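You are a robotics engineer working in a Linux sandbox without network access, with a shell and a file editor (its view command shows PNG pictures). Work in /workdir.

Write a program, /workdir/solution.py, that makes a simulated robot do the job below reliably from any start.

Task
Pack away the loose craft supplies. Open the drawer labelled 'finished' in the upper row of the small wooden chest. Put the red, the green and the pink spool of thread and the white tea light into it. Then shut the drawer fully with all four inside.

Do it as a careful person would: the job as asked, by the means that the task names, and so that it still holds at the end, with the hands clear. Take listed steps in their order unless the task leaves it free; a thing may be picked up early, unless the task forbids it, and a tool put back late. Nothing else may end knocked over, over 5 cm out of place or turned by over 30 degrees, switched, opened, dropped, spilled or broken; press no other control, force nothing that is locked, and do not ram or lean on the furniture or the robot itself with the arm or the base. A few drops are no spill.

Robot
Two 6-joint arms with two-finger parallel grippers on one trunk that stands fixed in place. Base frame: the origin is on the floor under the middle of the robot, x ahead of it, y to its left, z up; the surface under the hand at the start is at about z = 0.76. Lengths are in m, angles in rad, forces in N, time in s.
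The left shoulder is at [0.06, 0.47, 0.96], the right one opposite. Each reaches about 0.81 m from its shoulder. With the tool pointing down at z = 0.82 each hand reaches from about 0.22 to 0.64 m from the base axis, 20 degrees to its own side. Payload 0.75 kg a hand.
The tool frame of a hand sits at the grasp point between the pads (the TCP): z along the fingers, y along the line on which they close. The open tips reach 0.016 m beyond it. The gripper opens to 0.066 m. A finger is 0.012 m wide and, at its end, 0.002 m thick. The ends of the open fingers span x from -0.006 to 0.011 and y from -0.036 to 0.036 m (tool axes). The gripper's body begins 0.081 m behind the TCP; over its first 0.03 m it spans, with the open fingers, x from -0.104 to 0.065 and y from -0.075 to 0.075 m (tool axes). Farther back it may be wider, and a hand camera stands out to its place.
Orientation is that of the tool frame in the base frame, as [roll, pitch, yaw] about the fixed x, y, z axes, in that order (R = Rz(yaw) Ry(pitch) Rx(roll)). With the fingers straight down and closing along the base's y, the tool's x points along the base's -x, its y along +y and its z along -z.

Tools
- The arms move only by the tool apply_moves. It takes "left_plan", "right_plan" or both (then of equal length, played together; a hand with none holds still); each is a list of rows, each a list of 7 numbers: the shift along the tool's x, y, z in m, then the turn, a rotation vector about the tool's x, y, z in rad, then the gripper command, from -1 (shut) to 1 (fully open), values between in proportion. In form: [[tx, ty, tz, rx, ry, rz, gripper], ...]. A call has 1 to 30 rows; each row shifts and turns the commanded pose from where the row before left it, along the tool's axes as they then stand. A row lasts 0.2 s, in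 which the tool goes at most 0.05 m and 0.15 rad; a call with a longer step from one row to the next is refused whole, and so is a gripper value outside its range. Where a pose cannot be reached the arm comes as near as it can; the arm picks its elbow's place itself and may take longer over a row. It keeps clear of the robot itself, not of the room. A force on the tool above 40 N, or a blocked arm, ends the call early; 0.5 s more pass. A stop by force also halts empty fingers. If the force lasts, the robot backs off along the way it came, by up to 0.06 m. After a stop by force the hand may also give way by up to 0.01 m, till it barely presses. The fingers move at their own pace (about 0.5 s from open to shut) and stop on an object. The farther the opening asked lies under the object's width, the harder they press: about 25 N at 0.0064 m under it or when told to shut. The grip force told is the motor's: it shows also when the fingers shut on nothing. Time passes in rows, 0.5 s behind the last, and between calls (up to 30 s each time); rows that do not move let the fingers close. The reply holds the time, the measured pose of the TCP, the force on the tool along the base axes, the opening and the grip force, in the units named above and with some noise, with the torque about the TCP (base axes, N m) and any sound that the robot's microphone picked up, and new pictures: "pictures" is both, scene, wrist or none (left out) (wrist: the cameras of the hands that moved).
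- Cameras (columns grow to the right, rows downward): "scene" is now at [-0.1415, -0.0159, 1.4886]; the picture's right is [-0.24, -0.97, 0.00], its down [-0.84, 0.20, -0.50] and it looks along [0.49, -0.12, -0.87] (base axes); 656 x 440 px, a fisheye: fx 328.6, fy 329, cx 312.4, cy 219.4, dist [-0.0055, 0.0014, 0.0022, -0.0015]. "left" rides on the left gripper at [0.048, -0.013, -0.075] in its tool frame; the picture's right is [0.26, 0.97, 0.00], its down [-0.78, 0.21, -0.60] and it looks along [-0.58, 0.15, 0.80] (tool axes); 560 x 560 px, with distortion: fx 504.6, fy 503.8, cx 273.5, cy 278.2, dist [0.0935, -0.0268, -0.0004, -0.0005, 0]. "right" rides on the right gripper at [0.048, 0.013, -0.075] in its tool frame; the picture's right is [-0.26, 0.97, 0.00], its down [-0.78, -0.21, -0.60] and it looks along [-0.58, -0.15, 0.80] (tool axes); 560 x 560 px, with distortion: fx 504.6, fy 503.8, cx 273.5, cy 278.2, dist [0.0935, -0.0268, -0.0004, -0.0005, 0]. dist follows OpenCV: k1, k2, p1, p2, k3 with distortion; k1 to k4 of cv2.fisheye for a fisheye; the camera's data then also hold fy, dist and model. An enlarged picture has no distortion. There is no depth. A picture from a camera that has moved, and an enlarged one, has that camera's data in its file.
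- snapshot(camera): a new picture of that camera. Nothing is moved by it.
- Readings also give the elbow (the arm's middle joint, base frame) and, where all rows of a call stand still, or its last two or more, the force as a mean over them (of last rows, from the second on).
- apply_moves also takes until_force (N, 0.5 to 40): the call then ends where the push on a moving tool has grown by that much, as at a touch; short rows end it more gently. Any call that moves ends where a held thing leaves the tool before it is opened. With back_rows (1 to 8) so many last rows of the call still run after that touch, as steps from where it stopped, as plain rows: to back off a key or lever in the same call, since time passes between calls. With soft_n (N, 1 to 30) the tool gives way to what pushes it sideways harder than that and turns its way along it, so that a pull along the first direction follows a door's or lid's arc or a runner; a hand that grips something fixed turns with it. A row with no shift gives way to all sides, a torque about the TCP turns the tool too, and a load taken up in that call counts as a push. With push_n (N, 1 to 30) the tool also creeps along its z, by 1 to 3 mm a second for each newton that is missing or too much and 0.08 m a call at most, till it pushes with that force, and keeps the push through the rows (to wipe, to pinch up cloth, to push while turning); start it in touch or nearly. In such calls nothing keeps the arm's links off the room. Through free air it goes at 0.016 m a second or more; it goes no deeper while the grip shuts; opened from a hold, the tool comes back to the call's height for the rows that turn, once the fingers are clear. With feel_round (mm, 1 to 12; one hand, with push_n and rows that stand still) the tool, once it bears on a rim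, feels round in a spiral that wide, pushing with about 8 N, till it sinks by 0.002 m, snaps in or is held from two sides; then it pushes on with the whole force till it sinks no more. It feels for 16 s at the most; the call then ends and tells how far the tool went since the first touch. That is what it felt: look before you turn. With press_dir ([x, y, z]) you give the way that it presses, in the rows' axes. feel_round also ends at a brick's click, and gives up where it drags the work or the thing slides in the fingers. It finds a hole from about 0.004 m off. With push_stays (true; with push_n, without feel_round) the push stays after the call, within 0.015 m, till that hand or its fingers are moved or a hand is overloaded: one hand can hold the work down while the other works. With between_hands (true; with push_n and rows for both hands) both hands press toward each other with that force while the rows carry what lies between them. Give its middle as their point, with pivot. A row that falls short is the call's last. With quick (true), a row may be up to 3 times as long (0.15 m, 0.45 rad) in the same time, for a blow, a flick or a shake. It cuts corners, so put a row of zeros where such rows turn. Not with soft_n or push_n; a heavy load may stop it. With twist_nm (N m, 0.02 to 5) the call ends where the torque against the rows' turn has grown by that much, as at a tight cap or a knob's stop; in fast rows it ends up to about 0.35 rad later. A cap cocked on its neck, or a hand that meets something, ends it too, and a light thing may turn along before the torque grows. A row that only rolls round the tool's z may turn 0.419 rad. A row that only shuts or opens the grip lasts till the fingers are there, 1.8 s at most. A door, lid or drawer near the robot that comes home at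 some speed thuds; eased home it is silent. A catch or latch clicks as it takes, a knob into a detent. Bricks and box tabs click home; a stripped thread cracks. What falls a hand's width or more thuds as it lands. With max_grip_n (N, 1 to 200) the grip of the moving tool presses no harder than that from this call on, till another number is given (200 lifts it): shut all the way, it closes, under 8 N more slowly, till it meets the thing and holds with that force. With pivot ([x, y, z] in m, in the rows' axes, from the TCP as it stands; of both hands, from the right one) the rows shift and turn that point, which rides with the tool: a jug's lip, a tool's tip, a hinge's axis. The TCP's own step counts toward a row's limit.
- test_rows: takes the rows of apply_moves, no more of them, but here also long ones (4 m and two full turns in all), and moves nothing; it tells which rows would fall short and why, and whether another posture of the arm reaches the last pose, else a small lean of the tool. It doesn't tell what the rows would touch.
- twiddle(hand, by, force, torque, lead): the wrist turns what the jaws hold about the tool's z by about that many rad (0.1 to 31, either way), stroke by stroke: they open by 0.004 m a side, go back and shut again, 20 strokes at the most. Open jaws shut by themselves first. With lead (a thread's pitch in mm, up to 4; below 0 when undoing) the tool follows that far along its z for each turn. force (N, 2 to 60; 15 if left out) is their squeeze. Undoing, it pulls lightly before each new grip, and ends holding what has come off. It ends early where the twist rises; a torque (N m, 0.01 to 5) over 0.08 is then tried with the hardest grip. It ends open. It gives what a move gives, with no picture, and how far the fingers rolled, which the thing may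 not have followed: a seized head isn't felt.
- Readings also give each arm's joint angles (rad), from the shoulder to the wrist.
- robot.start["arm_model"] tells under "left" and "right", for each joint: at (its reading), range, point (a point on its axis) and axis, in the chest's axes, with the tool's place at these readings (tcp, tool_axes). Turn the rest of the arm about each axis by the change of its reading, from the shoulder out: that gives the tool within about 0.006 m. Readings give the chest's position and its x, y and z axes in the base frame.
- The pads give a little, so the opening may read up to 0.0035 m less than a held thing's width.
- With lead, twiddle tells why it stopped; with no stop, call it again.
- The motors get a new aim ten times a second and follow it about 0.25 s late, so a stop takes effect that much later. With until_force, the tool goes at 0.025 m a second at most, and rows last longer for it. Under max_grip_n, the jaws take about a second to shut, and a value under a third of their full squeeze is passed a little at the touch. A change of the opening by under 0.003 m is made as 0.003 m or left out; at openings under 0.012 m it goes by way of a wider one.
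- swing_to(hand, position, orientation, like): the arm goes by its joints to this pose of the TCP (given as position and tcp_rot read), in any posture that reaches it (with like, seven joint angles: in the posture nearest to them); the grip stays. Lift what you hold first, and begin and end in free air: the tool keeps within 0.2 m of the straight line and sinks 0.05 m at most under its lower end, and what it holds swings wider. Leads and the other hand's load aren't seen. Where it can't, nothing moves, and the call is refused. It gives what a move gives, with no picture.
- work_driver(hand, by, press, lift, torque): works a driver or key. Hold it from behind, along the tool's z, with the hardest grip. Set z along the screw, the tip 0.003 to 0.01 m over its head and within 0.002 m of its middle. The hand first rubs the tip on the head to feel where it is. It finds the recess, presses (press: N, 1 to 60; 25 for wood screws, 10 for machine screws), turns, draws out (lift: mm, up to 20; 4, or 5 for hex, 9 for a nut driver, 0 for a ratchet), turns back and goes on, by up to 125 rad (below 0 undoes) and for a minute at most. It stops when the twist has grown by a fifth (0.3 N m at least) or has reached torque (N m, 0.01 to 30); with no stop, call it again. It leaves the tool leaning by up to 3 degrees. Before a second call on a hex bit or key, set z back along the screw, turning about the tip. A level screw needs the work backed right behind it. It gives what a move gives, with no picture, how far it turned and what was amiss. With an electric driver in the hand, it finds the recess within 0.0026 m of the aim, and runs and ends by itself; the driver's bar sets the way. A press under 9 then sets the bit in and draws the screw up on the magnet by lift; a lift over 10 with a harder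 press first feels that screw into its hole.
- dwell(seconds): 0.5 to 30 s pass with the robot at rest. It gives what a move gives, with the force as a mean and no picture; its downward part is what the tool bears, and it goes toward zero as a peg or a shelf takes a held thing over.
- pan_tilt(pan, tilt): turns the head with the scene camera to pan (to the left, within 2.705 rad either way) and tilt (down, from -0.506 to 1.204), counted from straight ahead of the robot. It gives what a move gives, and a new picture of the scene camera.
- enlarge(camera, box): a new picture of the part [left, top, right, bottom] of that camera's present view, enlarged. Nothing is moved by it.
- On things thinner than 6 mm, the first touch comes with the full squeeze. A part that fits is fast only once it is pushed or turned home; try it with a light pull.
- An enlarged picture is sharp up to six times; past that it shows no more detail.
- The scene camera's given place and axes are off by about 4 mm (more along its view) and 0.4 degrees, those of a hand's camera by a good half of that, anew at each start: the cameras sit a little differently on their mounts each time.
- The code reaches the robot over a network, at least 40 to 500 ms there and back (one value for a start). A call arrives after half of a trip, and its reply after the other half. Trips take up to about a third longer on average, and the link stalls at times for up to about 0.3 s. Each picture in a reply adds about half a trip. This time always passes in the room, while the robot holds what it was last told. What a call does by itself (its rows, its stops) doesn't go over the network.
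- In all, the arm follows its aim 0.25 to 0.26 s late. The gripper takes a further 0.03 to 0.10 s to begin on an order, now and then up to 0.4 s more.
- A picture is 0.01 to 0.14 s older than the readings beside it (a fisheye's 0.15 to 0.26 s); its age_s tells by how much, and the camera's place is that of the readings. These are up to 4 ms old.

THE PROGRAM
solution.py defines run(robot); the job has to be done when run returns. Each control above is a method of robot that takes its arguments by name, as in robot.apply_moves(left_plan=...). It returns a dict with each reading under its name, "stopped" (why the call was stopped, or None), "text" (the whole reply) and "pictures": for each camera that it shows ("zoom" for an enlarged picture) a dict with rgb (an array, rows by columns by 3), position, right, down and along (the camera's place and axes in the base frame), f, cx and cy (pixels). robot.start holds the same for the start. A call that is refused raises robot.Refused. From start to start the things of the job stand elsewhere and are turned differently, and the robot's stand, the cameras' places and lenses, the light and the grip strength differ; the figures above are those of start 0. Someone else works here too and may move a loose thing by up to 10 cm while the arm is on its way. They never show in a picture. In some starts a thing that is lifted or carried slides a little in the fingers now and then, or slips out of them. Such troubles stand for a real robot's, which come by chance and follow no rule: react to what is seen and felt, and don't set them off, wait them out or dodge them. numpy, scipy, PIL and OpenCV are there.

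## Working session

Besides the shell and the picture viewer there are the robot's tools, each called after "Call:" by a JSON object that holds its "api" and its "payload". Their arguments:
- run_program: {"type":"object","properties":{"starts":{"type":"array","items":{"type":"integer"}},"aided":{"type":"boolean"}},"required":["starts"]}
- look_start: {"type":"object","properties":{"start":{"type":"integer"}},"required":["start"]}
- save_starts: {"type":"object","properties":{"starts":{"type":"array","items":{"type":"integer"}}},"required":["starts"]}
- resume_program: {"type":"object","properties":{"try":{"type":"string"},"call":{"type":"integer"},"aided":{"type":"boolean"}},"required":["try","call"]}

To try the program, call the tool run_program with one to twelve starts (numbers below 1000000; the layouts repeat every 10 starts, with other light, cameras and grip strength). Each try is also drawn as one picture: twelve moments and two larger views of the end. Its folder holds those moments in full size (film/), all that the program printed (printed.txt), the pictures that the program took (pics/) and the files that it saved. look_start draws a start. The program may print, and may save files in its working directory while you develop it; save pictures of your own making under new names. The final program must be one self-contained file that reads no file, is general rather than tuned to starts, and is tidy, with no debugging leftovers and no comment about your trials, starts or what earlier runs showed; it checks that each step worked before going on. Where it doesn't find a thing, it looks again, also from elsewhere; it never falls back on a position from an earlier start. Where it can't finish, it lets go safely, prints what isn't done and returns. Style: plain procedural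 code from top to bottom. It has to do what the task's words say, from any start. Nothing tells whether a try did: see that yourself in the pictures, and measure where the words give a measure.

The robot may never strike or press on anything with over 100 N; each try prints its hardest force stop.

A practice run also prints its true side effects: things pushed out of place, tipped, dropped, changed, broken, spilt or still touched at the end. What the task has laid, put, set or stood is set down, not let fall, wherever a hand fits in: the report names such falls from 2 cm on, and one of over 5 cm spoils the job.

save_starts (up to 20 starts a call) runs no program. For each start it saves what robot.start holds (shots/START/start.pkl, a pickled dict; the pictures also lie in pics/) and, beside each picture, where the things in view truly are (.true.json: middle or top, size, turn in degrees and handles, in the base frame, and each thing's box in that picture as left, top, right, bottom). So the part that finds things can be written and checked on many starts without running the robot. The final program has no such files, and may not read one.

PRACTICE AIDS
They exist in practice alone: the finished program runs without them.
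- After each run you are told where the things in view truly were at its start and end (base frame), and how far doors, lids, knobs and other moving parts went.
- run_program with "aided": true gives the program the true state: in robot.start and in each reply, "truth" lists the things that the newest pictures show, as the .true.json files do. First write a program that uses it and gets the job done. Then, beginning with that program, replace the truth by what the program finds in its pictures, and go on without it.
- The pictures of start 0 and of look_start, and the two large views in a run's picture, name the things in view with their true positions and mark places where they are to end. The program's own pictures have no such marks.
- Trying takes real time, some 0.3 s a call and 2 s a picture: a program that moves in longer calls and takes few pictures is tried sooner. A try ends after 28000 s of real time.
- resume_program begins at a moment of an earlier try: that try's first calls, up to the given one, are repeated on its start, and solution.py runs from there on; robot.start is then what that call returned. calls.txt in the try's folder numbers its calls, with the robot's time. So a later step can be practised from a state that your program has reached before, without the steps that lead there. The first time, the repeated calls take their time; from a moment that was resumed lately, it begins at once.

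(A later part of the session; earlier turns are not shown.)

```bash
cd /workdir; cat src/4_steps.py src/9_run.py; cat dev/inject.py dev/build.py
```

```text
# Getting about and looking

def travel(job, hand, goal):
    """Go to the pose by a clear way. Ends early if a load is lost."""
    loaded = holding(job, hand)
    for _ in range(4):
        way = route(job, hand, goal)
        note('no route', true_pose(job, hand)[0], goal[0]) if way is None else 0  #dev
        arrived = way and all(move(job, hand, pose) for pose in way) and miss(job, hand, goal) < 0.02
        if arrived or loaded and not holding(job, hand):
            return
    raise RuntimeError(f'the {hand} hand found no clear way')


def park(job, hand):
    pose = np.array([0.30, 0.45 * SIDE[hand], 1.12]), attitude(0.0, 0.1)
    if miss(job, hand, pose) < 0.06:
        return
    if job['drawer'] is None:
        move(job, hand, pose)
    else:
        travel(job, hand, pose)


def free_pose(job, hand, pose):
    return in_reach(job, hand, pose) and room(job, hand_points(hand, job[hand]['gap']), stacked([pose]), obstacles(job))[0] > 0.02


def look_at_front(job, hand):
    view = hand_view(job, hand)
    if not job[hand]['measured']:
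        measure_mount(job, view)
    return job[hand]['measured'] and measure_front(job, view)


def calibrate(job, hand):
    """Measure the arm's errors by looking at the chest's front from several poses."""
    side, done = SIDE[hand], 0
    target = at_cell(job, [0, -0.45 * CELLS[job['drawer']][1], 0])
    set_gap(job, hand, FULL_GAP)
    for x, y, z, tilt in ((-0.22, 0.13, 0.11, 0.3), (-0.17, 0.2, 0.03, 0.55), (-0.21, 0.0, 0.04, 0.5),
                          (-0.11, 0.03, 0.07, 0.3), (-0.2, 0.07, 0.13, 0.15), (-0.23, 0.16, 0.03, 0.6)):
        position = at_cell(job, [x, side * y, z])
        pose = position, attitude(np.arctan2(target[1] - position[1], target[0] - position[0] + 0.06) - 0.19 * side, tilt)
        if done < 4 and free_pose(job, hand, pose):
            travel(job, hand, pose)
            done += look_at_front(job, hand)
    note('calibrated', hand, done, np.round(np.degrees(job['state'][JOINT_ERRORS[hand]]), 1), np.round(job['state'][ARM_SHIFT[hand]] * 1000, 1))  #dev
    if done < 2:
        raise RuntimeError(f'the {hand} hand could not make out the chest')
    job['calibrated'].add(hand)


def ready(job, hand):
    """Take the other arm aside, and measure this one if that has not been done."""
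    park(job, 'right' if hand == 'left' else 'left')
    if hand not in job['calibrated']:
        calibrate(job, hand)


def survey(job):
    """With both arms aside, note how the drawer stands and which things are on the table, and where."""
    for hand in SIDE:
        park(job, hand)
    measure_drawer(job)
    around = on_table(job, -0.13, 0.02)
    job['survey'] = head_view(job, around, 180)
    job['things'] = {}
    for name in [*THINGS, *(name for name in THINGS if name not in job['stowed'])]:
        thing = name not in job['things'] and find_on_table(job, job['survey'], name, around, (0.21, 0.49))
        if thing:
            job['things'][name] = thing
            job['stowed'].pop(name, None)


def search_table(job, name):
    """Look for the thing along the table with the hands' cameras."""
    for hand, y in ((job['placer'], 0.0), ('left', 0.2), ('left', 0.4), ('right', -0.15), ('right', -0.35)):
        ready(job, hand)
        position = on_table(job, -0.25, y) + 0.17 * UP
        poses = [(position, attitude(yaw * SIDE[hand], tilt)) for tilt in (0.0, 0.15, 0.3) for yaw in (-0.2, -0.6)]
        pose = next((pose for pose in poses if free_pose(job, hand, pose)), None)
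        if pose:
            travel(job, hand, pose)
            thing = find_on_table(job, hand_view(job, hand), name, on_table(job, -0.1, y), (0.24, 0.2))
            if thing:
                job['things'][name] = thing
                return True
    return False


def record_stowed(job, name, thing):
    axes = chest_frame(job['state'])[1]
    job['stowed'][name] = {'middle': (thing['middle'] - at_drawer(job, np.zeros(3))) @ axes, 'axis': thing['axis'] @ axes}


def look_in_drawer(job, hand):
    """Note the things that the hand's camera sees in the drawer from where it is. Gives their names."""
    floor, seen = at_drawer(job, [0.077, 0, DRAWER_FLOOR]), []
    view = behind_face(job, hand_view(job, hand), floor)
    for name in THINGS:
        thing = name not in job['things'] and find_thing(job, view, name, floor, (0.07, 0.042), floor[2])
        if thing:
            record_stowed(job, name, thing)
            seen.append(name)
            note_truth('seen in drawer', thing['middle'], thing['axis'], name)  #dev
    note('in drawer', [(n[:5], np.round(job['stowed'][n]['middle'], 3).tolist(), round(float(job['stowed'][n]['axis'][2]), 1)) for n in seen])  #dev
    return seen


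def search_drawer(job, hand, name):
    """Look for the thing in the open drawer from several sides."""
    side = SIDE[hand]
    set_gap(job, hand, FULL_GAP)
    for x, y, yaw in ((0.03, 0.0, -0.2), (0.04, 0.04, -1.6), (0.07, 0.02, -2.2), (0.0, 0.02, -0.5)):
        poses = [(at_drawer(job, [x, side * y, 0.125]), facing_chest(job, side * yaw, tilt)) for tilt in (0.0, 0.1, 0.2, 0.3, 0.4)]
        pose = next((pose for pose in poses if free_pose(job, hand, pose)), None)
        if pose:
            travel(job, hand, pose)
            if name in look_in_drawer(job, hand):
                return True
    return False


# The drawer

def knob_pose(job):
    rotation = facing_chest(job, 0.0, 0.9)
    return at_drawer(job, KNOB) - rotation @ [0.002, 0, 0.005], rotation


def along_runners(job, pose, way):
    return pose[0] - way * chest_frame(job['state'])[1][:, 0], pose[1]


def go_to_knob(job, hand, gap):
    """Bring the open fingers to either side of the knob, by sight."""
    set_gap(job, hand, FULL_GAP)
    travel(job, hand, along_runners(job, knob_pose(job), 0.06))
    if not look_at_front(job, hand):
        return False
    set_gap(job, hand, gap)
    settle(job, hand, along_runners(job, knob_pose(job), 0.022))
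    look_at_front(job, hand)
    return settle(job, hand, knob_pose(job), step=0.006)


def leave_knob(job, hand):
    """Draw the hand back and measure how far the drawer stands out now."""
    pose = true_pose(job, hand)
    out = drawn_out(job) + (knob_pose(job)[0] - pose[0])[0]
    move(job, hand, along_runners(job, pose, 0.06), 0.012)
    set_gap(job, hand, FULL_GAP)
    doubt_chest(job, np.clip(out, 0, DRAWER_TRAVEL), 0.001)
    look_at_front(job, hand)
    survey(job)


def open_drawer(job, hand):
    for _ in range(4):
        if drawn_out(job) > DRAWER_TRAVEL - 0.003:
            return
        if go_to_knob(job, hand, 0.04) and 0.011 < squeeze(job, hand, 20) < 0.024:
            start, out = true_pose(job, hand), drawn_out(job)
            for goal, step in ((DRAWER_TRAVEL - 0.01, 0.007), (DRAWER_TRAVEL + 0.001, 0.003), (DRAWER_TRAVEL + 0.001, 0.003)):
                if goal - out > (start[0] - true_pose(job, hand)[0])[0] + 0.002:
                    move(job, hand, along_runners(job, start, goal - out), step)
        set_gap(job, hand, 0.04)
        leave_knob(job, hand)
    if drawn_out(job) < DRAWER_TRAVEL - 0.005:
        raise RuntimeError('the drawer did not open fully')


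def shut_drawer(job, hand):
    """Ease the drawer home with a fingertip on each side of its knob."""
    for beyond in (0.002, 0.004, 0.006, 0.006):
        if go_to_knob(job, hand, 0.034):
            home = along_runners(job, knob_pose(job), -drawn_out(job) - 0.005)
            if drawn_out(job) > 0.012:
                move(job, hand, along_runners(job, home, 0.012), 0.006)
            move(job, hand, along_runners(job, home, -beyond), 0.002)
        leave_knob(job, hand)
        if drawn_out(job) < 0.0012:
            return
    raise RuntimeError('the drawer did not shut fully')


# Taking and setting down

def sight(job, hand, name, within):
    """Look at the thing with the hand's camera. Gives how far it is from where it was thought, or None."""
    before = job['things'][name]
    thing = find_thing(job, hand_view(job, hand), name, before['middle'], (within, within), table_height(job))
    if thing is None:
        return None
    job['things'][name] = thing
    note_truth('sight', thing['middle'], thing['axis'], name)  #dev
    return max(np.linalg.norm(thing['middle'] - before['middle']), 0.03 * np.linalg.norm(np.cross(thing['axis'], before['axis'])))


def load_shifted(job, hand):
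    """Look at how the load sits in the fingers. True if it has slid or turned in them, or is gone."""
    view = hand_view(job, hand)
    if not holding(job, hand):
        return True
    load, grid, (position, rotation) = job[hand]['load'], np.arange(-0.018, 0.019, 0.003), true_pose(job, hand)
    view = behind_face(job, view, position + rotation @ load['middle'])
    note_truth('load', position + rotation @ load['middle'], rotation @ load['axis'], load['name'], rotation)  #dev
    likeness = likeness_to(view, load['name'])
    fit = fit_thing(view, load['name'], likeness, load['middle'], load['axis'], [0.002, 0.0005, 0.002, 0.02, 0.08, 0.02], 18)
    if fit['share'] < 0.8:
        tries = [(load['middle'] + [x, 0, z], turn([0, swing, 0]) @ load['axis'], [0.003, 0.0005, 0.003, 0.02, 0.15, 0.02])
                 for x, z, swing in itertools.product(grid, grid, np.arange(-5, 6) * 0.25)]
        fit = best_match(view, load['name'], likeness, *map(np.array, zip(*tries)))
    if fit is None or fit['share'] < 0.8 or fit['hits'] < 16:
        note('load not made out')  #dev
        return False
    shift, ray = fit['middle'] - load['middle'], unit(load['middle'] - view['eye'])
    shifted = np.linalg.norm(shift - 0.7 * (shift @ ray) * ray) > 0.0022 or abs(fit['axis'] @ load['axis']) < np.cos(0.12)
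    note('load', shifted, np.round(load['middle'] * 1000, 1), np.round(shift * 1000, 1), 'swing', round(np.cross(load['axis'], fit['axis'])[1], 2), fit['hits'], round(fit['share'], 2), job[hand]['gap'])  #dev
    if shifted:
        load.update(middle=fit['middle'] * [1, 0, 1], axis=unit(fit['axis'] * [1, 0, 1]))
    return shifted


def pick_up(job, hand, name, grasp):
    """Take the thing, looking at it all the way, and lift it a little. Tells whether it is in the hand."""
    set_gap(job, hand, open_gap(name))
    far = approach(hand, grasp)[0]
    travel(job, hand, far)
    for stage, (within, allowed) in enumerate(((0.021, 0.015), (0.015, 0.008), (0.012, 0.005))):
        moved = sight(job, hand, name, within)
        in_place = stage == 2 if moved is None else moved < allowed
        thing = job['things'][name]
        twist = 0.0 if stands(thing) else np.arcsin(np.clip(grasp[1][:, 1] @ thing['axis'], -1, 1)) * np.sign(grasp[1][:, 0] @ thing['axis'])
        rotation = turn(-twist * UP) @ grasp[1] if stage < 2 else grasp[1]
        grasp = grip_point(name, thing) - rotation @ PADS, rotation
        goal = grasp if stage else approach(hand, grasp)[1]
        if not in_place or miss(job, hand, goal) > 0.0025 and not settle(job, hand, goal, 0.002):
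            note('not where expected', name, stage, moved)  #dev
            move(job, hand, far, 0.012)
            return False
    if not -0.007 < squeeze(job, hand, 12) - 2 * THINGS[name][0] < 0.003:
        note('bad grip', job[hand]['gap'])  #dev
        set_gap(job, hand, open_gap(name))
        move(job, hand, far, 0.012)
        return False
    position, rotation = true_pose(job, hand)
    job[hand]['load'] = load_of(name, job['things'].pop(name), (position, rotation))
    move(job, hand, (position + 0.015 * UP - 0.015 * rotation[:, 2], rotation), 0.01)
    load_shifted(job, hand)
    return holding(job, hand)


def touch_down(job, hand, pose):
    """Lower the load till it bears, and loosen the fingers. Gives the thing as it is left."""
    load = job[hand]['load']
    for _ in range(2):
        if true_pose(job, hand)[0][2] > pose[0][2] + 0.0005:
            move(job, hand, (pose[0] - 0.001 * UP, pose[1]), 0.002)
    position, rotation = true_pose(job, hand)
    note('touch', np.round((position - pose[0]) * 1000, 1))  #dev
    set_gap(job, hand, loose_gap(load['name']))
    job[hand]['load'] = None
    return {'middle': position + rotation @ load['middle'], 'axis': rotation @ load['axis']}


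def set_on_table(job, hand):
    """Set the load down on a bare place, and draw the hand back."""
    name, near = job[hand]['load']['name'], true_pose(job, hand)[0]
    for last in (False, False, True):
        pose = plan_setting(job, hand, job[hand]['load'], near)
        if pose is None:
            raise RuntimeError(f'there is no free place for the {name}')
        travel(job, hand, (pose[0] + 0.025 * UP, pose[1]))
        shifted = load_shifted(job, hand)
        if not holding(job, hand):
            return
        if last or not shifted:
            break
    settle(job, hand, (pose[0] + 0.003 * UP, pose[1]), 0.0025, 0.005)
    if holding(job, hand):
        job['things'][name] = touch_down(job, hand, pose)
    set_gap(job, hand, open_gap(name))
    move(job, hand, approach(hand, true_pose(job, hand))[0], 0.012)


def plan_fetch(job, name, out=None):
    """The hand and the grasp that best move the thing to a handier place, or None."""
    thing, options = job['things'][name], []
    tilts = [0.45, 0.3, 0.15, 0.6, 0.75, 0.9] if stands(thing) else [0.88, 0.75, 0.6, 0.45, 0.3, 0.1]
    for hand in SIDE:
        grasp = plan_grasp(job, hand, name, tilts, out)
        if grasp and plan_setting(job, hand, load_of(name, thing, grasp), thing['middle']):
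            off = abs(np.arctan2(-grasp[1][2, 0], -grasp[1][2, 2]) - tilts[0])
            options.append((stretch(job, hand, grasp) + 0.2 * off + 0.03 * (hand not in job['calibrated']), hand, grasp))
    return min(options)[1:] if options else None


def fetch(job, name):
    """Stand the thing where the drawer's hand takes it well. False if no hand can get at it."""
    plan = plan_fetch(job, name)
    while plan and plan[0] not in job['calibrated']:
        ready(job, plan[0])
        plan = plan_fetch(job, name)
    if plan is None:
        return False
    hand, grasp = plan
    note('fetch', name, hand, np.round(grasp[0], 3))  #dev
    ready(job, hand)
    if pick_up(job, hand, name, grasp):
        set_on_table(job, hand)
    else:
        job['failures'] += 1
    return True


def go_down(job, hand, way):
    """Follow the way into the drawer while all goes well. Gives the number of poses reached."""
    for i, pose in enumerate(way[:-1]):
        if not settle(job, hand, pose, 0.003 if i < 2 else 0.0022, 0.008):
            return i
        if i in (0, len(way) - 2) and load_shifted(job, hand):
            return i
    return len(way) if settle(job, hand, (way[-1][0] + 0.002 * UP, way[-1][1]), 0.002, 0.004) else len(way) - 1


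def put_in(job, hand):
    """Stand the load in the drawer and draw the hand out again; if that fails, set it back on the table."""
    name = job[hand]['load']['name']
    for _ in range(3):
        way, space = plan_in_drawer(job, hand, job[hand]['load'])
        if space < 0.001 or askew(job[hand]['load'], way[-1][1]) > 0.4:
            break
        travel(job, hand, way[0])
        reached = go_down(job, hand, way) if holding(job, hand) else 0
        note('reached', reached, 'of', len(way))  #dev
        if reached == len(way):
            record_stowed(job, name, touch_down(job, hand, way[-1]))
        for i in reversed(range(min(reached, len(way) - 1))):
            move(job, hand, way[i], 0.008)
            if i == 3 and not holding(job, hand):
                look_in_drawer(job, hand)
        if not holding(job, hand):
            return
        if reached:
            break
    job['failures'] += 1
    set_on_table(job, hand)


def in_the_way(job, name):
    """Whether the open drawer would hide the thing or keep the hands from it."""
    x, y, _ = (job['things'][name]['middle'] - on_table(job, 0, 0)) @ chest_frame(job['state'])[1]
    return x > -0.08 and abs(y) < 0.1 or plan_fetch(job, name, DRAWER_TRAVEL) is None


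def clear_the_way(job):
    for name in THINGS:
        for _ in range(5):
            if name not in job['things'] or not in_the_way(job, name) or not fetch(job, name):
                break
            survey(job)


def stow(job, hand, name):
    """Get the thing into the drawer, from wherever it is found."""
    job['failures'], uncovered = 0, False
    for _ in range(12):
        open_drawer(job, hand)
        if name in job['stowed'] or name not in job['things'] and search_drawer(job, hand, name):
            return
        if name not in job['things'] and not search_table(job, name):
            raise RuntimeError(f'the {name} was not found')
        grasp = stands(job['things'][name]) and plan_grasp(job, hand, name, berth_tilts(name))
        if grasp:
            ready(job, hand)
            if pick_up(job, hand, name, grasp):
                put_in(job, hand)
            job['failures'] += 0.5
        elif not fetch(job, name):
            if uncovered:
                raise RuntimeError(f'no hand can get at the {name}')
            shut_drawer(job, hand)
            clear_the_way(job)
            uncovered = True
        survey(job)
    if name not in job['stowed']:
        raise RuntimeError(f'the {name} could not be put into the drawer')


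def let_go(job, hand):
    """Lower the load where it is till it reaches what lies under it, and open the fingers."""
    for _ in range(30):
        if not holding(job, hand):
            return
        pose, points = true_pose(job, hand), hand_points(hand, job[hand]['gap'], job[hand]['load'])
        space = room(job, points, stacked([pose]), obstacles(job), 0.012)[0]
        if space < 0.004 or not settle(job, hand, (pose[0] - space * UP, pose[1]), 0.003):
            break
    set_gap(job, hand, open_gap(job[hand]['load']['name']) if job[hand]['load'] else FULL_GAP)


# The job

def prepare(robot):
    job = {'robot': robot, 'state': np.zeros(len(DOUBT)), 'covariance': np.diag(DOUBT ** 2), 'drawer': None, 'placer': None,
           'things': {}, 'stowed': {}, 'calibrated': set(), 'failures': 0, 'chance': np.random.default_rng(0)}
    job['state'][DRAWN_OUT], job['state'][CHEST][2] = 0.0005, TABLE
    for hand in SIDE:
        job[hand] = describe_arm(robot.start, hand)
    take_readings(job, robot.start)
    _STATE['job'] = job  #dev
    return job


def do_job(job):
    for hand in SIDE:
        park(job, hand)
    find_chest(job)
    read_labels(job)
    hand = job['placer'] = 'left' if at_cell(job, np.zeros(3))[1] > -0.02 else 'right'
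    survey(job)
    calibrate(job, hand)
    survey(job)
    clear_the_way(job)
    for name in 2 * list(THINGS):
        stow(job, hand, name)
    shut_drawer(job, hand)
    if job['things']:
        raise RuntimeError('something is still on the table')


def run(robot):
    job = prepare(robot)
    try:
        do_job(job)
        print('Done: the three spools and the tea light are in the drawer, and it is shut.')
    except (RuntimeError, robot.Refused) as trouble:
        print(f'Stopped: {trouble}.')
        for hand in SIDE:
            let_go(job, hand)
        print('Not in the drawer:', ', '.join(name for name in THINGS if name not in job['stowed']) or 'nothing')
        if job['drawer'] is not None and drawn_out(job) > 0.0012:
            print('The drawer is not shut.')

# ---- dev only: fault injection for testing the recovery code
_F={}
_prepare=prepare
def prepare(robot):
    job=_prepare(robot); rng=np.random.default_rng(int(robot.start['pictures']['scene']['rgb'].sum()))
    _F.update(rng=rng,mode='drop' if rng.random()<DROP_SHARE else 'slide',names=set(rng.choice(list(THINGS),2,replace=False)),left={})
    note('ALERT plan',_F['mode'],[n[:5] for n in _F['names']])
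    return job
_send=send
def send(job,hand,rows,**options):
    load=job[hand]['load']
    if _F['mode']=='drop' and load and load['name'] in _F['names'] and any(any(r[:6]) for r in rows):
        left=_F['left'].setdefault(load['name'],int(_F['rng'].integers(2,38)))
        _F['left'][load['name']]-=len(rows)
        if left<len(rows):
            rows=[list(r) for r in rows]; _F['names'].discard(load['name'])
            rows=(rows[:left]+[[0]*6+[2*(job[hand]['gap']+0.009)/FULL_GAP-1]]+rows[left:]+[[0]*6+[-1]]*3)
            note('ALERT drop',load['name'][:5],np.round(true_pose(job,hand)[0],2),left,len(rows))
            if len(rows)>30: _send(job,hand,rows[:10],**options); rows=rows[10:]
    return _send(job,hand,rows,**options)
_squeeze=squeeze
def squeeze(job,hand,force):
    _F['was']=None
    if _F['mode']=='slide' and force==12 and _F['rng'].random()<0.5:
        p,R=_F['was']=true_pose(job,hand); r=_F['rng']; sw=r.uniform(-0.35,0.15); dz=r.uniform(0,0.005); R2=R@turn([0,-sw,0])
        goal=p+R@PADS-R2@PADS+dz*UP,R2
        if in_reach(job,hand,goal): move(job,hand,goal,0.006); note('ALERT slide',round(sw,2),round(dz,4))
    return _squeeze(job,hand,force)
_load_of=load_of
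def load_of(name,thing,pose):
    was,_F['was']=_F.get('was'),None
    return _load_of(name,thing,was or pose)
DROP_SHARE=0.75
import sys,glob,re
src=''.join(open(f).read() for f in sorted(glob.glob('/workdir/src/[0-9]*.py')))
if len(sys.argv)>1 and sys.argv[1]=='final':
    src=''.join(l for l in src.splitlines(True) if not l.rstrip().endswith('#dev'))
else:
    if len(sys.argv)>1: src+=open(sys.argv[1]).read()
    src+=open('/workdir/dev/devlib.py').read()
open('/workdir/solution.py','w').write(src); compile(src,'solution.py','exec'); print(len(src.splitlines()),'lines')
```

```bash
cd /workdir; python3 dev/build.py final; grep -n "note\|_STATE\|truth" solution.py | head; cat dev/devlib.py; cat dev/ev.sh dev/n.sh dev/fin.py
```

```text
1406 lines
1035:    """With both arms aside, note how the drawer stands and which things are on the table, and where."""

# ---- dev only
import pickle as _pk, time as _tm, os as _os
np.set_printoptions(precision=4, suppress=True, linewidth=200)
_LOG=[]; _NOTES=[]; _FITS=[]; _STATE={'job':None,'calls':0,'t':0}
def note(*a): _NOTES.append(f"[{_STATE['calls']:3d} t={_STATE['t']:.0f}] "+' '.join(str(x) for x in a))
_MOVES=[]
def note_move(job,hand,goal,reply,before,after):
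    _MOVES.append((_STATE['calls'],hand,before,after,job[hand]['angles'],job[hand]['load'] is not None))
    p,R=true_pose(job,hand)
    note('   move',hand[0],np.round(goal[0],3),'err',np.round((p-goal[0])*1000,1),'rot',round(np.degrees(np.linalg.norm(turn_between(R,goal[1]))),1),'F',round(float(np.linalg.norm(reply[hand+'_ft_force']))) if reply else None,'gap',job[hand]['gap'],'q5',job[hand]['angles'][4])
def note_fit(view,loops,pts,found,hit): _FITS.append((_STATE['calls'],view['rgb'],view['hidden'],loops,pts,found,hit))
def note_match(view,name,fits):
    fits=sorted(fits,key=lambda f:-f['hits']*f['share'])
    note('  match' if view['hand'] else '    survey',name[:5],*[f"{np.round(f['middle'],4)} az{f['axis'][2]:.2f} {f['hits']} {f['share']:.2f} f{f['filled']:.2f}" for f in fits[:1]],*[f"({f['hits']} {f['share']:.2f})" for f in fits[1:2]])
def _offset():
    job=_STATE['job']
    for m,kw,o in _LOG[::-1]:
        for t in o.get('truth',[]):
            if t['name']=='finished drawer': return at_cell(job,np.zeros(3))-[t['centre'][0]+t['now']-0.0585,t['centre'][1],0.856]
def note_truth(tag,middle,axis,name,R=None):
    T=[t for t in _LOG[-1][2].get('truth',[]) if t['name']==('tea light' if name==TEA_LIGHT else 'thread spool')]
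    if T:
        t=min(T,key=lambda t:np.linalg.norm(np.array(t['centre'])-middle)); e=middle-t['centre']+([0,0,0.004] if name==TEA_LIGHT else 0)-_offset()
        note('  truth',tag,name[:5],'err',np.round(e*1000,1),'' if R is None else np.round(R.T@e*1000,1),'tilt',round(np.degrees(np.arccos(min(abs(axis[2]),1)))),'true',t.get('tilt'))
_INK=[]
def note_ink(ink): _INK.append(ink)
class _Rec:
    def __init__(s,robot): s.r=robot; s.start=robot.start; s.Refused=robot.Refused; _LOG.append(('start',{},robot.start))
    def __getattr__(s,name):
        def call(**kw):
            o=getattr(s.r,name)(**kw); _LOG.append((name,kw,o)); _STATE['calls']+=1; _STATE['t']=o.get('time',_STATE['t']); return o
        return call
_run=run
def run(robot):
    t=_tm.process_time()
    try: _run(_Rec(robot))
    finally:
        note('cpu',round(_tm.process_time()-t,1))
        if not _os.environ.get('REPLAY'):
            _pk.dump(_FINDS,open('finds.pkl','wb'))
            _pk.dump(_LOG,open('log.pkl','wb')); _pk.dump(_MOVES,open('moves.pkl','wb')); open('notes.txt','w').write('\n'.join(_NOTES)+'\n')
_FINDS=[]; _find=find_thing
def find_thing(job,view,name,around,within,floor):
    r=_find(job,view,name,around,within,floor)
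    if job is not None and 'state' in job: _FINDS.append((_STATE['calls'],job['state'].copy(),job['drawer'],{k:view[k] for k in('eye','axes','hand','angles') if k in view},cv2.imencode('.png',np.uint8(view['hidden']>0))[1],name,around,within,floor,r,_offset() if 'truth' in _LOG[0][2] else 0))
    return r
#!/bin/bash
for d in "$@"; do echo "== $d: $(grep -e 'load True' -e 'not made' -e 'reached' -e 'not where' -e 'bad grip' -e fetch -e 'no route' -e stopped -e 'no angles' -e ALERT $d/notes.txt | grep -v -E 'reached ([0-9]+) of \1$' | sed -E 's/\[ *([0-9]+) t=[0-9]+\] /\1:/' | cut -c1-75 | tr '\n' ';')"; done
#!/bin/bash
# compact notes: dev/n.sh rundir
grep -v -e '   move' -e '    survey' -e 'chest search' -e labels $1/notes.txt | cut -c1-170
# last true state of each thing seen with the drawer open, and drawer/chest disturbances
import sys,pickle,numpy as np
for d in sys.argv[1:]:
    L=pickle.load(open(d+'/log.pkl','rb')); last=None; ch=[]
    for i,(m,kw,o) in enumerate(L):
        T=o.get('truth',[]); D=[t for t in T if t['name']=='finished drawer']
        if D and o.get('pictures'):
            c=np.array(D[0]['centre'])+[D[0]['now'],0,0]
            if not ch or np.abs(c-ch[-1][1]).max()>0.0008: ch.append((i,c))
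            th=[t for t in T if t['name'] in('thread spool','tea light') and t['centre'][2]>0.86]
            if len(th)==4 and D[0]['now']>0.1 and all(t['centre'][2]<0.9 for t in th): last=(i,[(int((t['centre'][0]-D[0]['centre'][0]+0.058)*1000),int((t['centre'][1]-D[0]['centre'][1])*1000),t['tilt']) for t in th])
    print(d[-8:],last,'chest',[(i,np.round((c-ch[0][1])[:2]*1000).astype(int).tolist()) for i,c in ch[1:]])
```

Call:
{"api": "run_program", "payload": {"starts": [400,411,422,433,444,455], "aided": false}}

```text
start 400: the program ran to its end; ended at 406 s after 229 calls; force stops 0; side effects: none; picture: runs/016_start400/film.png
truly, at the start (base frame, m): finished drawer middle [0.612, 0.006, 0.891], slid to 0.0005 (shut 0.0, open 0.12); thread spool middle [0.309, -0.06, 0.781], turned -96.0 degrees; thread spool middle [0.354, -0.112, 0.781], turned -109.0 degrees; thread spool middle [0.374, 0.179, 0.781], turned 6.0 degrees; tea light middle [0.457, 0.264, 0.772], turned -61.0 degrees; circles drawer middle [0.611, 0.134, 0.891], slid to 0.001 (shut 0.0, open 0.12); rings drawer middle [0.61, 0.262, 0.891], slid to 0.0014 (shut 0.0, open 0.12)
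truly, at the end (base frame, m): finished drawer middle [0.612, 0.006, 0.891], slid to -0.0 (shut 0.0, open 0.12); thread spool middle [0.648, 0.008, 0.893], turned -55.0 degrees; rings drawer middle [0.61, 0.262, 0.891], slid to 0.0015 (shut 0.0, open 0.12)
truly, parts that move: finished drawer slides from 0 (shut) to 120 (open) mm: 0.5 at the start, 0 to 120 on the way, -0 at the end; circles drawer slides from 0 (shut) to 120 (open) mm: 1 at the start, 1 to 1 on the way, 1 at the end; rings drawer slides from 0 (shut) to 120 (open) mm: 1.4 at the start, 1.4 to 1.5 on the way, 1.5 at the end; domes drawer slides from 0 (shut) to 120 (open) mm: 0 at the start, 0 to 0 on the way, 0 at the end; caps drawer slides from 0 (shut) to 120 (open) mm: 0.2 at the start, 0.2 to 0.2 on the way, 0.2 at the end; magnets drawer slides from 0 (shut) to 120 (open) mm: 0.1 at the start, 0.1 to 0.1 on the way, 0.1 at the end
Done: the three spools and the tea light are in the drawer, and it is shut.

start 411: the program ran to its end; ended at 572 s after 316 calls; force stops 0; side effects: none; picture: runs/016_start411/film.png
truly, at the start (base frame, m): finished drawer middle [0.612, 0.056, 0.891], slid to 0.0005 (shut 0.0, open 0.12); thread spool middle [0.472, -0.141, 0.781], turned 49.0 degrees; thread spool middle [0.453, -0.089, 0.781], turned -154.0 degrees; thread spool middle [0.507, 0.234, 0.781], turned 72.0 degrees; tea light middle [0.407, 0.075, 0.772], turned 35.0 degrees
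truly, at the end (base frame, m): finished drawer middle [0.612, 0.056, 0.891], slid to -0.0 (shut 0.0, open 0.12); rings drawer middle [0.61, 0.312, 0.891], slid to 0.0014 (shut 0.0, open 0.12)
truly, parts that move: finished drawer slides from 0 (shut) to 120 (open) mm: 0.5 at the start, -0 to 120 on the way, -0 at the end; rings drawer slides from 0 (shut) to 120 (open) mm: 1.4 at the start, 1.4 to 1.4 on the way, 1.4 at the end; circles drawer slides from 0 (shut) to 120 (open) mm: 1 at the start, 1 to 1 on the way, 1 at the end; domes drawer slides from 0 (shut) to 120 (open) mm: 0 at the start, 0 to 0 on the way, 0 at the end; caps drawer slides from 0 (shut) to 120 (open) mm: 0.2 at the start, 0.2 to 0.2 on the way, 0.2 at the end; magnets drawer slides from 0 (shut) to 120 (open) mm: 0.1 at the start, 0.1 to 0.1 on the way, 0.1 at the end
Done: the three spools and the tea light are in the drawer, and it is shut.

start 422: the program ran to its end; ended at 386 s after 237 calls; force stops 0; side effects: none; picture: runs/016_start422/film.png
truly, at the start (base frame, m): finished drawer middle [0.612, 0.056, 0.891], slid to 0.0005 (shut 0.0, open 0.12); thread spool middle [0.41, -0.063, 0.781], turned 70.0 degrees; thread spool middle [0.4, -0.123, 0.781], turned 76.0 degrees; thread spool middle [0.429, 0.23, 0.781], turned -131.0 degrees; tea light middle [0.389, 0.084, 0.772], turned -12.0 degrees
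truly, at the end (base frame, m): finished drawer middle [0.611, 0.057, 0.891], slid to -0.0 (shut 0.0, open 0.12); thread spool middle [0.645, 0.066, 0.893], turned 73.0 degrees; thread spool middle [0.635, 0.025, 0.893], turned -160.0 degrees; rings drawer middle [0.61, 0.313, 0.891], slid to 0.0014 (shut 0.0, open 0.12)
truly, parts that move: finished drawer slides from 0 (shut) to 120 (open) mm: 0.5 at the start, -0 to 120 on the way, -0 at the end; rings drawer slides from 0 (shut) to 120 (open) mm: 1.4 at the start, 1.4 to 1.4 on the way, 1.4 at the end; circles drawer slides from 0 (shut) to 120 (open) mm: 1 at the start, 1 to 1 on the way, 1 at the end; domes drawer slides from 0 (shut) to 120 (open) mm: 0 at the start, 0 to 0 on the way, 0 at the end; caps drawer slides from 0 (shut) to 120 (open) mm: 0.2 at the start, 0.2 to 0.2 on the way, 0.2 at the end; magnets drawer slides from 0 (shut) to 120 (open) mm: 0.1 at the start, 0.1 to 0.1 on the way, 0.1 at the end
Done: the three spools and the tea light are in the drawer, and it is shut.

start 433: the program ran to its end; ended at 513 s after 268 calls; force stops 0; side effects: none; picture: runs/016_start433/film.png
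truly, at the start (base frame, m): finished drawer middle [0.612, 0.056, 0.891], slid to 0.0005 (shut 0.0, open 0.12); thread spool middle [0.479, -0.083, 0.781], turned -2.0 degrees; thread spool middle [0.464, -0.006, 0.781], turned 64.0 degrees; thread spool middle [0.288, 0.278, 0.781], turned -18.0 degrees; tea light middle [0.355, 0.135, 0.772], turned -138.0 degrees
truly, at the end (base frame, m): finished drawer middle [0.612, 0.056, 0.891], slid to -0.0 (shut 0.0, open 0.12); rings drawer middle [0.61, 0.312, 0.891], slid to 0.0014 (shut 0.0, open 0.12)
truly, parts that move: finished drawer slides from 0 (shut) to 120 (open) mm: 0.5 at the start, -0 to 120 on the way, -0 at the end; rings drawer slides from 0 (shut) to 120 (open) mm: 1.4 at the start, 1.4 to 1.4 on the way, 1.4 at the end; circles drawer slides from 0 (shut) to 120 (open) mm: 1 at the start, 1 to 1 on the way, 1 at the end; domes drawer slides from 0 (shut) to 120 (open) mm: 0 at the start, 0 to 0 on the way, 0 at the end; caps drawer slides from 0 (shut) to 120 (open) mm: 0.2 at the start, 0.2 to 0.2 on the way, 0.2 at the end; magnets drawer slides from 0 (shut) to 120 (open) mm: 0.1 at the start, 0.1 to 0.1 on the way, 0.1 at the end
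Done: the three spools and the tea light are in the drawer, and it is shut.

start 444: the program ran to its end; ended at 360 s after 230 calls; force stops 0; side effects: none; picture: runs/016_start444/film.png
truly, at the start (base frame, m): finished drawer middle [0.612, 0.056, 0.891], slid to 0.0005 (shut 0.0, open 0.12); thread spool middle [0.415, 0.012, 0.781], turned 109.0 degrees; thread spool middle [0.337, -0.133, 0.781], turned -171.0 degrees; thread spool middle [0.391, 0.265, 0.781], turned -79.0 degrees; tea light middle [0.337, 0.243, 0.772], turned 170.0 degrees; circles drawer middle [0.611, 0.184, 0.891], slid to 0.001 (shut 0.0, open 0.12)
truly, at the end (base frame, m): finished drawer middle [0.612, 0.056, 0.891], slid to -0.0 (shut 0.0, open 0.12); thread spool middle [0.649, 0.061, 0.893], turned -107.0 degrees; rings drawer middle [0.61, 0.312, 0.891], slid to 0.0014 (shut 0.0, open 0.12)
truly, parts that move: finished drawer slides from 0 (shut) to 120 (open) mm: 0.5 at the start, -0 to 120 on the way, -0 at the end; circles drawer slides from 0 (shut) to 120 (open) mm: 1 at the start, 1 to 1 on the way, 1 at the end; rings drawer slides from 0 (shut) to 120 (open) mm: 1.4 at the start, 1.4 to 1.4 on the way, 1.4 at the end; domes drawer slides from 0 (shut) to 120 (open) mm: 0 at the start, 0 to 0 on the way, 0 at the end; magnets drawer slides from 0 (shut) to 120 (open) mm: 0.1 at the start, 0.1 to 0.1 on the way, 0.1 at the end; caps drawer slides from 0 (shut) to 120 (open) mm: 0.2 at the start, 0.2 to 0.2 on the way, 0.2 at the end
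Done: the three spools and the tea light are in the drawer, and it is shut.

start 455: the program ran to its end; ended at 332 s after 205 calls; force stops 0; side effects: none; picture: runs/016_start455/film.png
truly, at the start (base frame, m): finished drawer middle [0.612, 0.056, 0.891], slid to 0.0005 (shut 0.0, open 0.12); thread spool middle [0.4, -0.056, 0.781], turned -47.0 degrees; thread spool middle [0.322, -0.132, 0.781], turned 141.0 degrees; thread spool middle [0.302, 0.185, 0.781], turned -115.0 degrees; tea light middle [0.379, 0.174, 0.772], turned -87.0 degrees
truly, at the end (base frame, m): finished drawer middle [0.612, 0.056, 0.891], slid to -0.0 (shut 0.0, open 0.12); rings drawer middle [0.61, 0.312, 0.891], slid to 0.0014 (shut 0.0, open 0.12)
truly, parts that move: finished drawer slides from 0 (shut) to 120 (open) mm: 0.5 at the start, -0 to 120 on the way, -0 at the end; rings drawer slides from 0 (shut) to 120 (open) mm: 1.4 at the start, 1.4 to 1.4 on the way, 1.4 at the end; circles drawer slides from 0 (shut) to 120 (open) mm: 1 at the start, 1 to 1 on the way, 1 at the end; domes drawer slides from 0 (shut) to 120 (open) mm: 0 at the start, 0 to 0 on the way, 0 at the end; caps drawer slides from 0 (shut) to 120 (open) mm: 0.2 at the start, 0.2 to 0.2 on the way, 0.2 at the end; magnets drawer slides from 0 (shut) to 120 (open) mm: 0.1 at the start, 0.1 to 0.1 on the way, 0.1 at the end
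Done: the three spools and the tea light are in the drawer, and it is shut.
```

View /workdir/runs/016_start411/film.png

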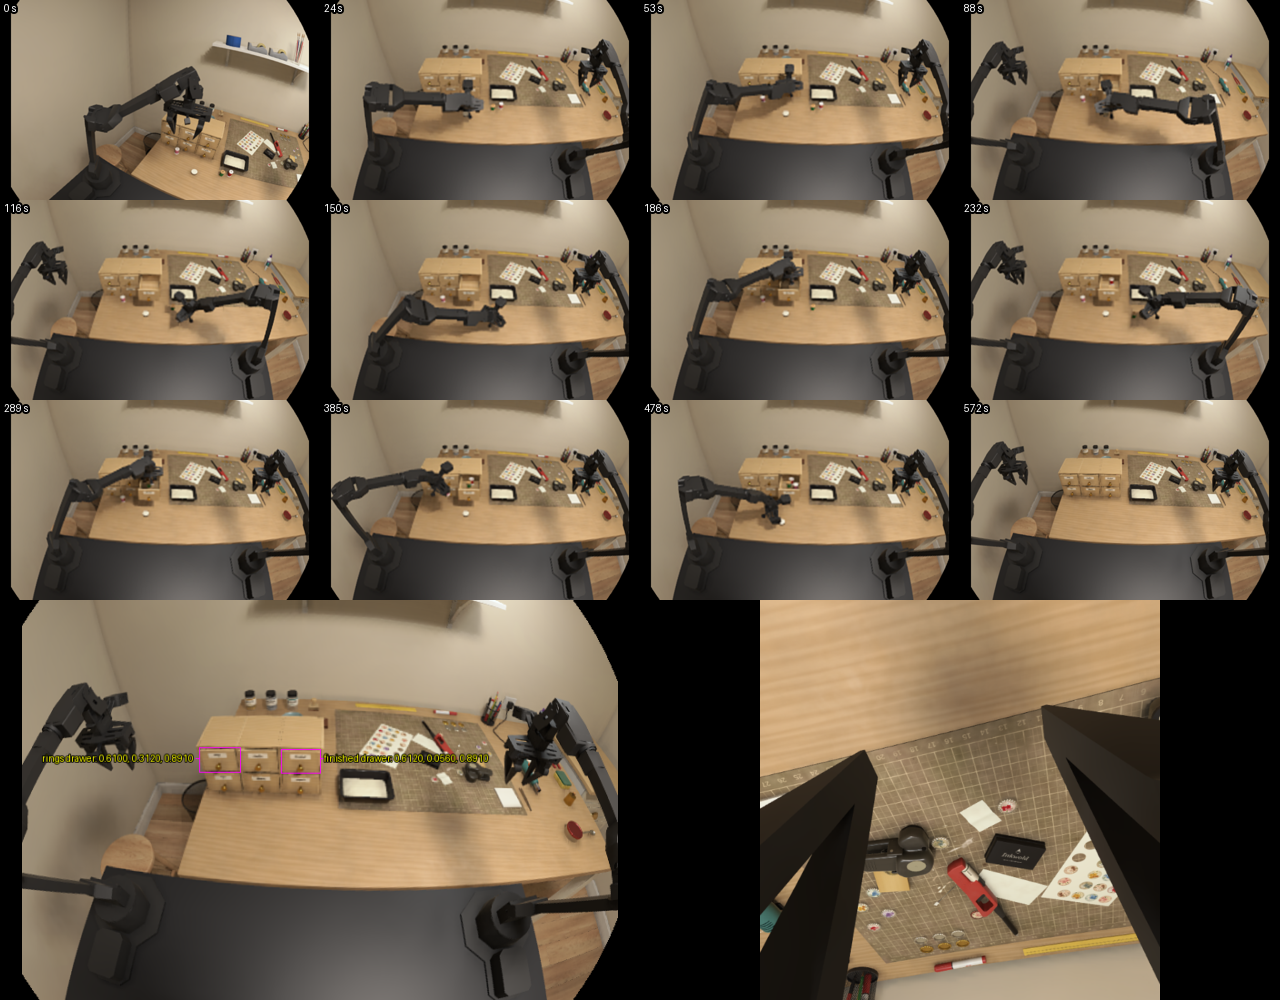

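```bash
cd /workdir; cp solution.py keep/solution_v3_final.py; dev/ev.sh runs/015_* | cut -c1-900
```

```text
== runs/015_start300: 0:ALERT plan drop ['white', 'green'];53:load True [15.8 -0.  18.4] [-2.  -0.6 -1.7] swing -0.04 35 1.0 0.026;95:ALERT drop green [ 0.35 -0.11  0.83] 1 12;98:reached 0 of 7;110:fetch green spool right [ 0.378 -0.08   0.784];119:bad grip 0.016;124:fetch green spool right [ 0.379 -0.081  0.785];132:bad grip 0.016;137:fetch green spool right [ 0.382 -0.081  0.785];148:bad grip 0.016;169:fetch green spool right [ 0.382 -0.078  0.785];180:bad grip 0.016;185:fetch green spool right [ 0.385 -0.078  0.785];193:bad grip 0.016;
== runs/015_start302: 0:ALERT plan drop ['green', 'pink '];93:ALERT drop green [ 0.39 -0.1   0.89] 0 15;96:reached 0 of 7;108:fetch green spool right [ 0.434 -0.121  0.785];111:not where expected green spool 0 None;115:fetch green spool right [ 0.436 -0.122  0.784];118:not where expected green spool 0 None;122:fetch green spool right [ 0.437 -0.122  0.785];130:bad grip 0.0158;135:fetch green spool right [ 0.437 -0.12   0.784];147:load not made out;150:load not made out;211:ALERT drop pink  [0.42 0.24 0.83] 7 14;214:reached 0 of 7;217:fetch pink spool left [0.409 0.23  0.785];225:bad grip 0.0158;230:fetch pink spool left [0.41  0.231 0.785];238:bad grip 0.0158;243:fetch pink spool left [0.409 0.23  0.786];253:bad grip 0.0158;258:fetch pink spool left [0.411 0.231 0.785];266:bad grip 0.0158;271:fetch pink spool left [0.411 0.231 0.785];279:bad grip 0.0158;284:fetch pink spool left [0.41  0
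== runs/015_start304: 0:ALERT plan drop ['white', 'green'];97:ALERT drop green [ 0.34 -0.13  0.83] 11 18;99:reached 0 of 7;
== runs/015_start305: 0:ALERT plan slide ['green', 'red s'];50:ALERT slide 0.07 0.0039;53:load True [11.1  0.  17. ] [ 2.6  0.1 -0.5] swing 0.01 34 0.97 0.0259;96:ALERT slide -0.15 0.0024;99:load True [ 8.9 -0.  17.2] [ 0.7 -0.   1.5] swing -0.15 32 1.0 0.0245;184:ALERT slide 0.03 0.0018;193:load not made out;
== runs/015_start306: 0:ALERT plan drop ['pink ', 'green'];91:ALERT drop green [0.52 0.11 0.99] 0 5;93:reached 0 of 7;
== runs/015_start307: 0:ALERT plan slide ['red s', 'white'];21:fetch white tea light left [0.455 0.097 0.784];68:not where expected red spool 1 None;81:fetch red spool right [ 0.308 -0.23   0.802];153:ALERT slide -0.19 0.0043;156:load True [10.   0.  18.5] [-1.2 -0.1  4. ] swing -0.2 35 1.0 0.0268;193:ALERT slide 0.14 0.0002;196:load True [ 6.4  0.  19.6] [ 1.2  0.  -2.4] swing 0.12 30 1.0 0.0252;228:ALERT slide -0.07 0.0009;
== runs/015_start314: 0:ALERT plan drop ['red s', 'pink '];53:ALERT drop red s [0.41 0.01 0.83] 4 9;57:reached 0 of 10;79:fetch red spool left [ 0.489 -0.003  0.783];82:not where expected red spool 0 None;95:fetch red spool right [ 0.489 -0.003  0.783];100:not where expected red spool 1 None;104:fetch red spool right [0.491 0.002 0.783];107:not where expected red spool 0 None;111:fetch red spool left [0.491 0.002 0.783];114:not where expected red spool 0 None;118:fetch red spool right [0.491 0.002 0.783];121:not where expected red spool 0 None;
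== runs/015_start315: 0:ALERT plan drop ['pink ', 'white'];85:not where expected green spool 1 None;98:fetch green spool right [ 0.31  -0.205  0.801];166:ALERT drop pink  [0.5  0.03 0.99] 0 5;167:reached 0 of 7;187:ALERT drop white [0.42 0.19 0.9 ] 2 9;190:reached 0 of 7;209:load True [ 7.1 -0.  14.8] [-0.9  0.  -3.2] swing -0.05 26 0.87 0.037;209:reached 0 of 7;
```

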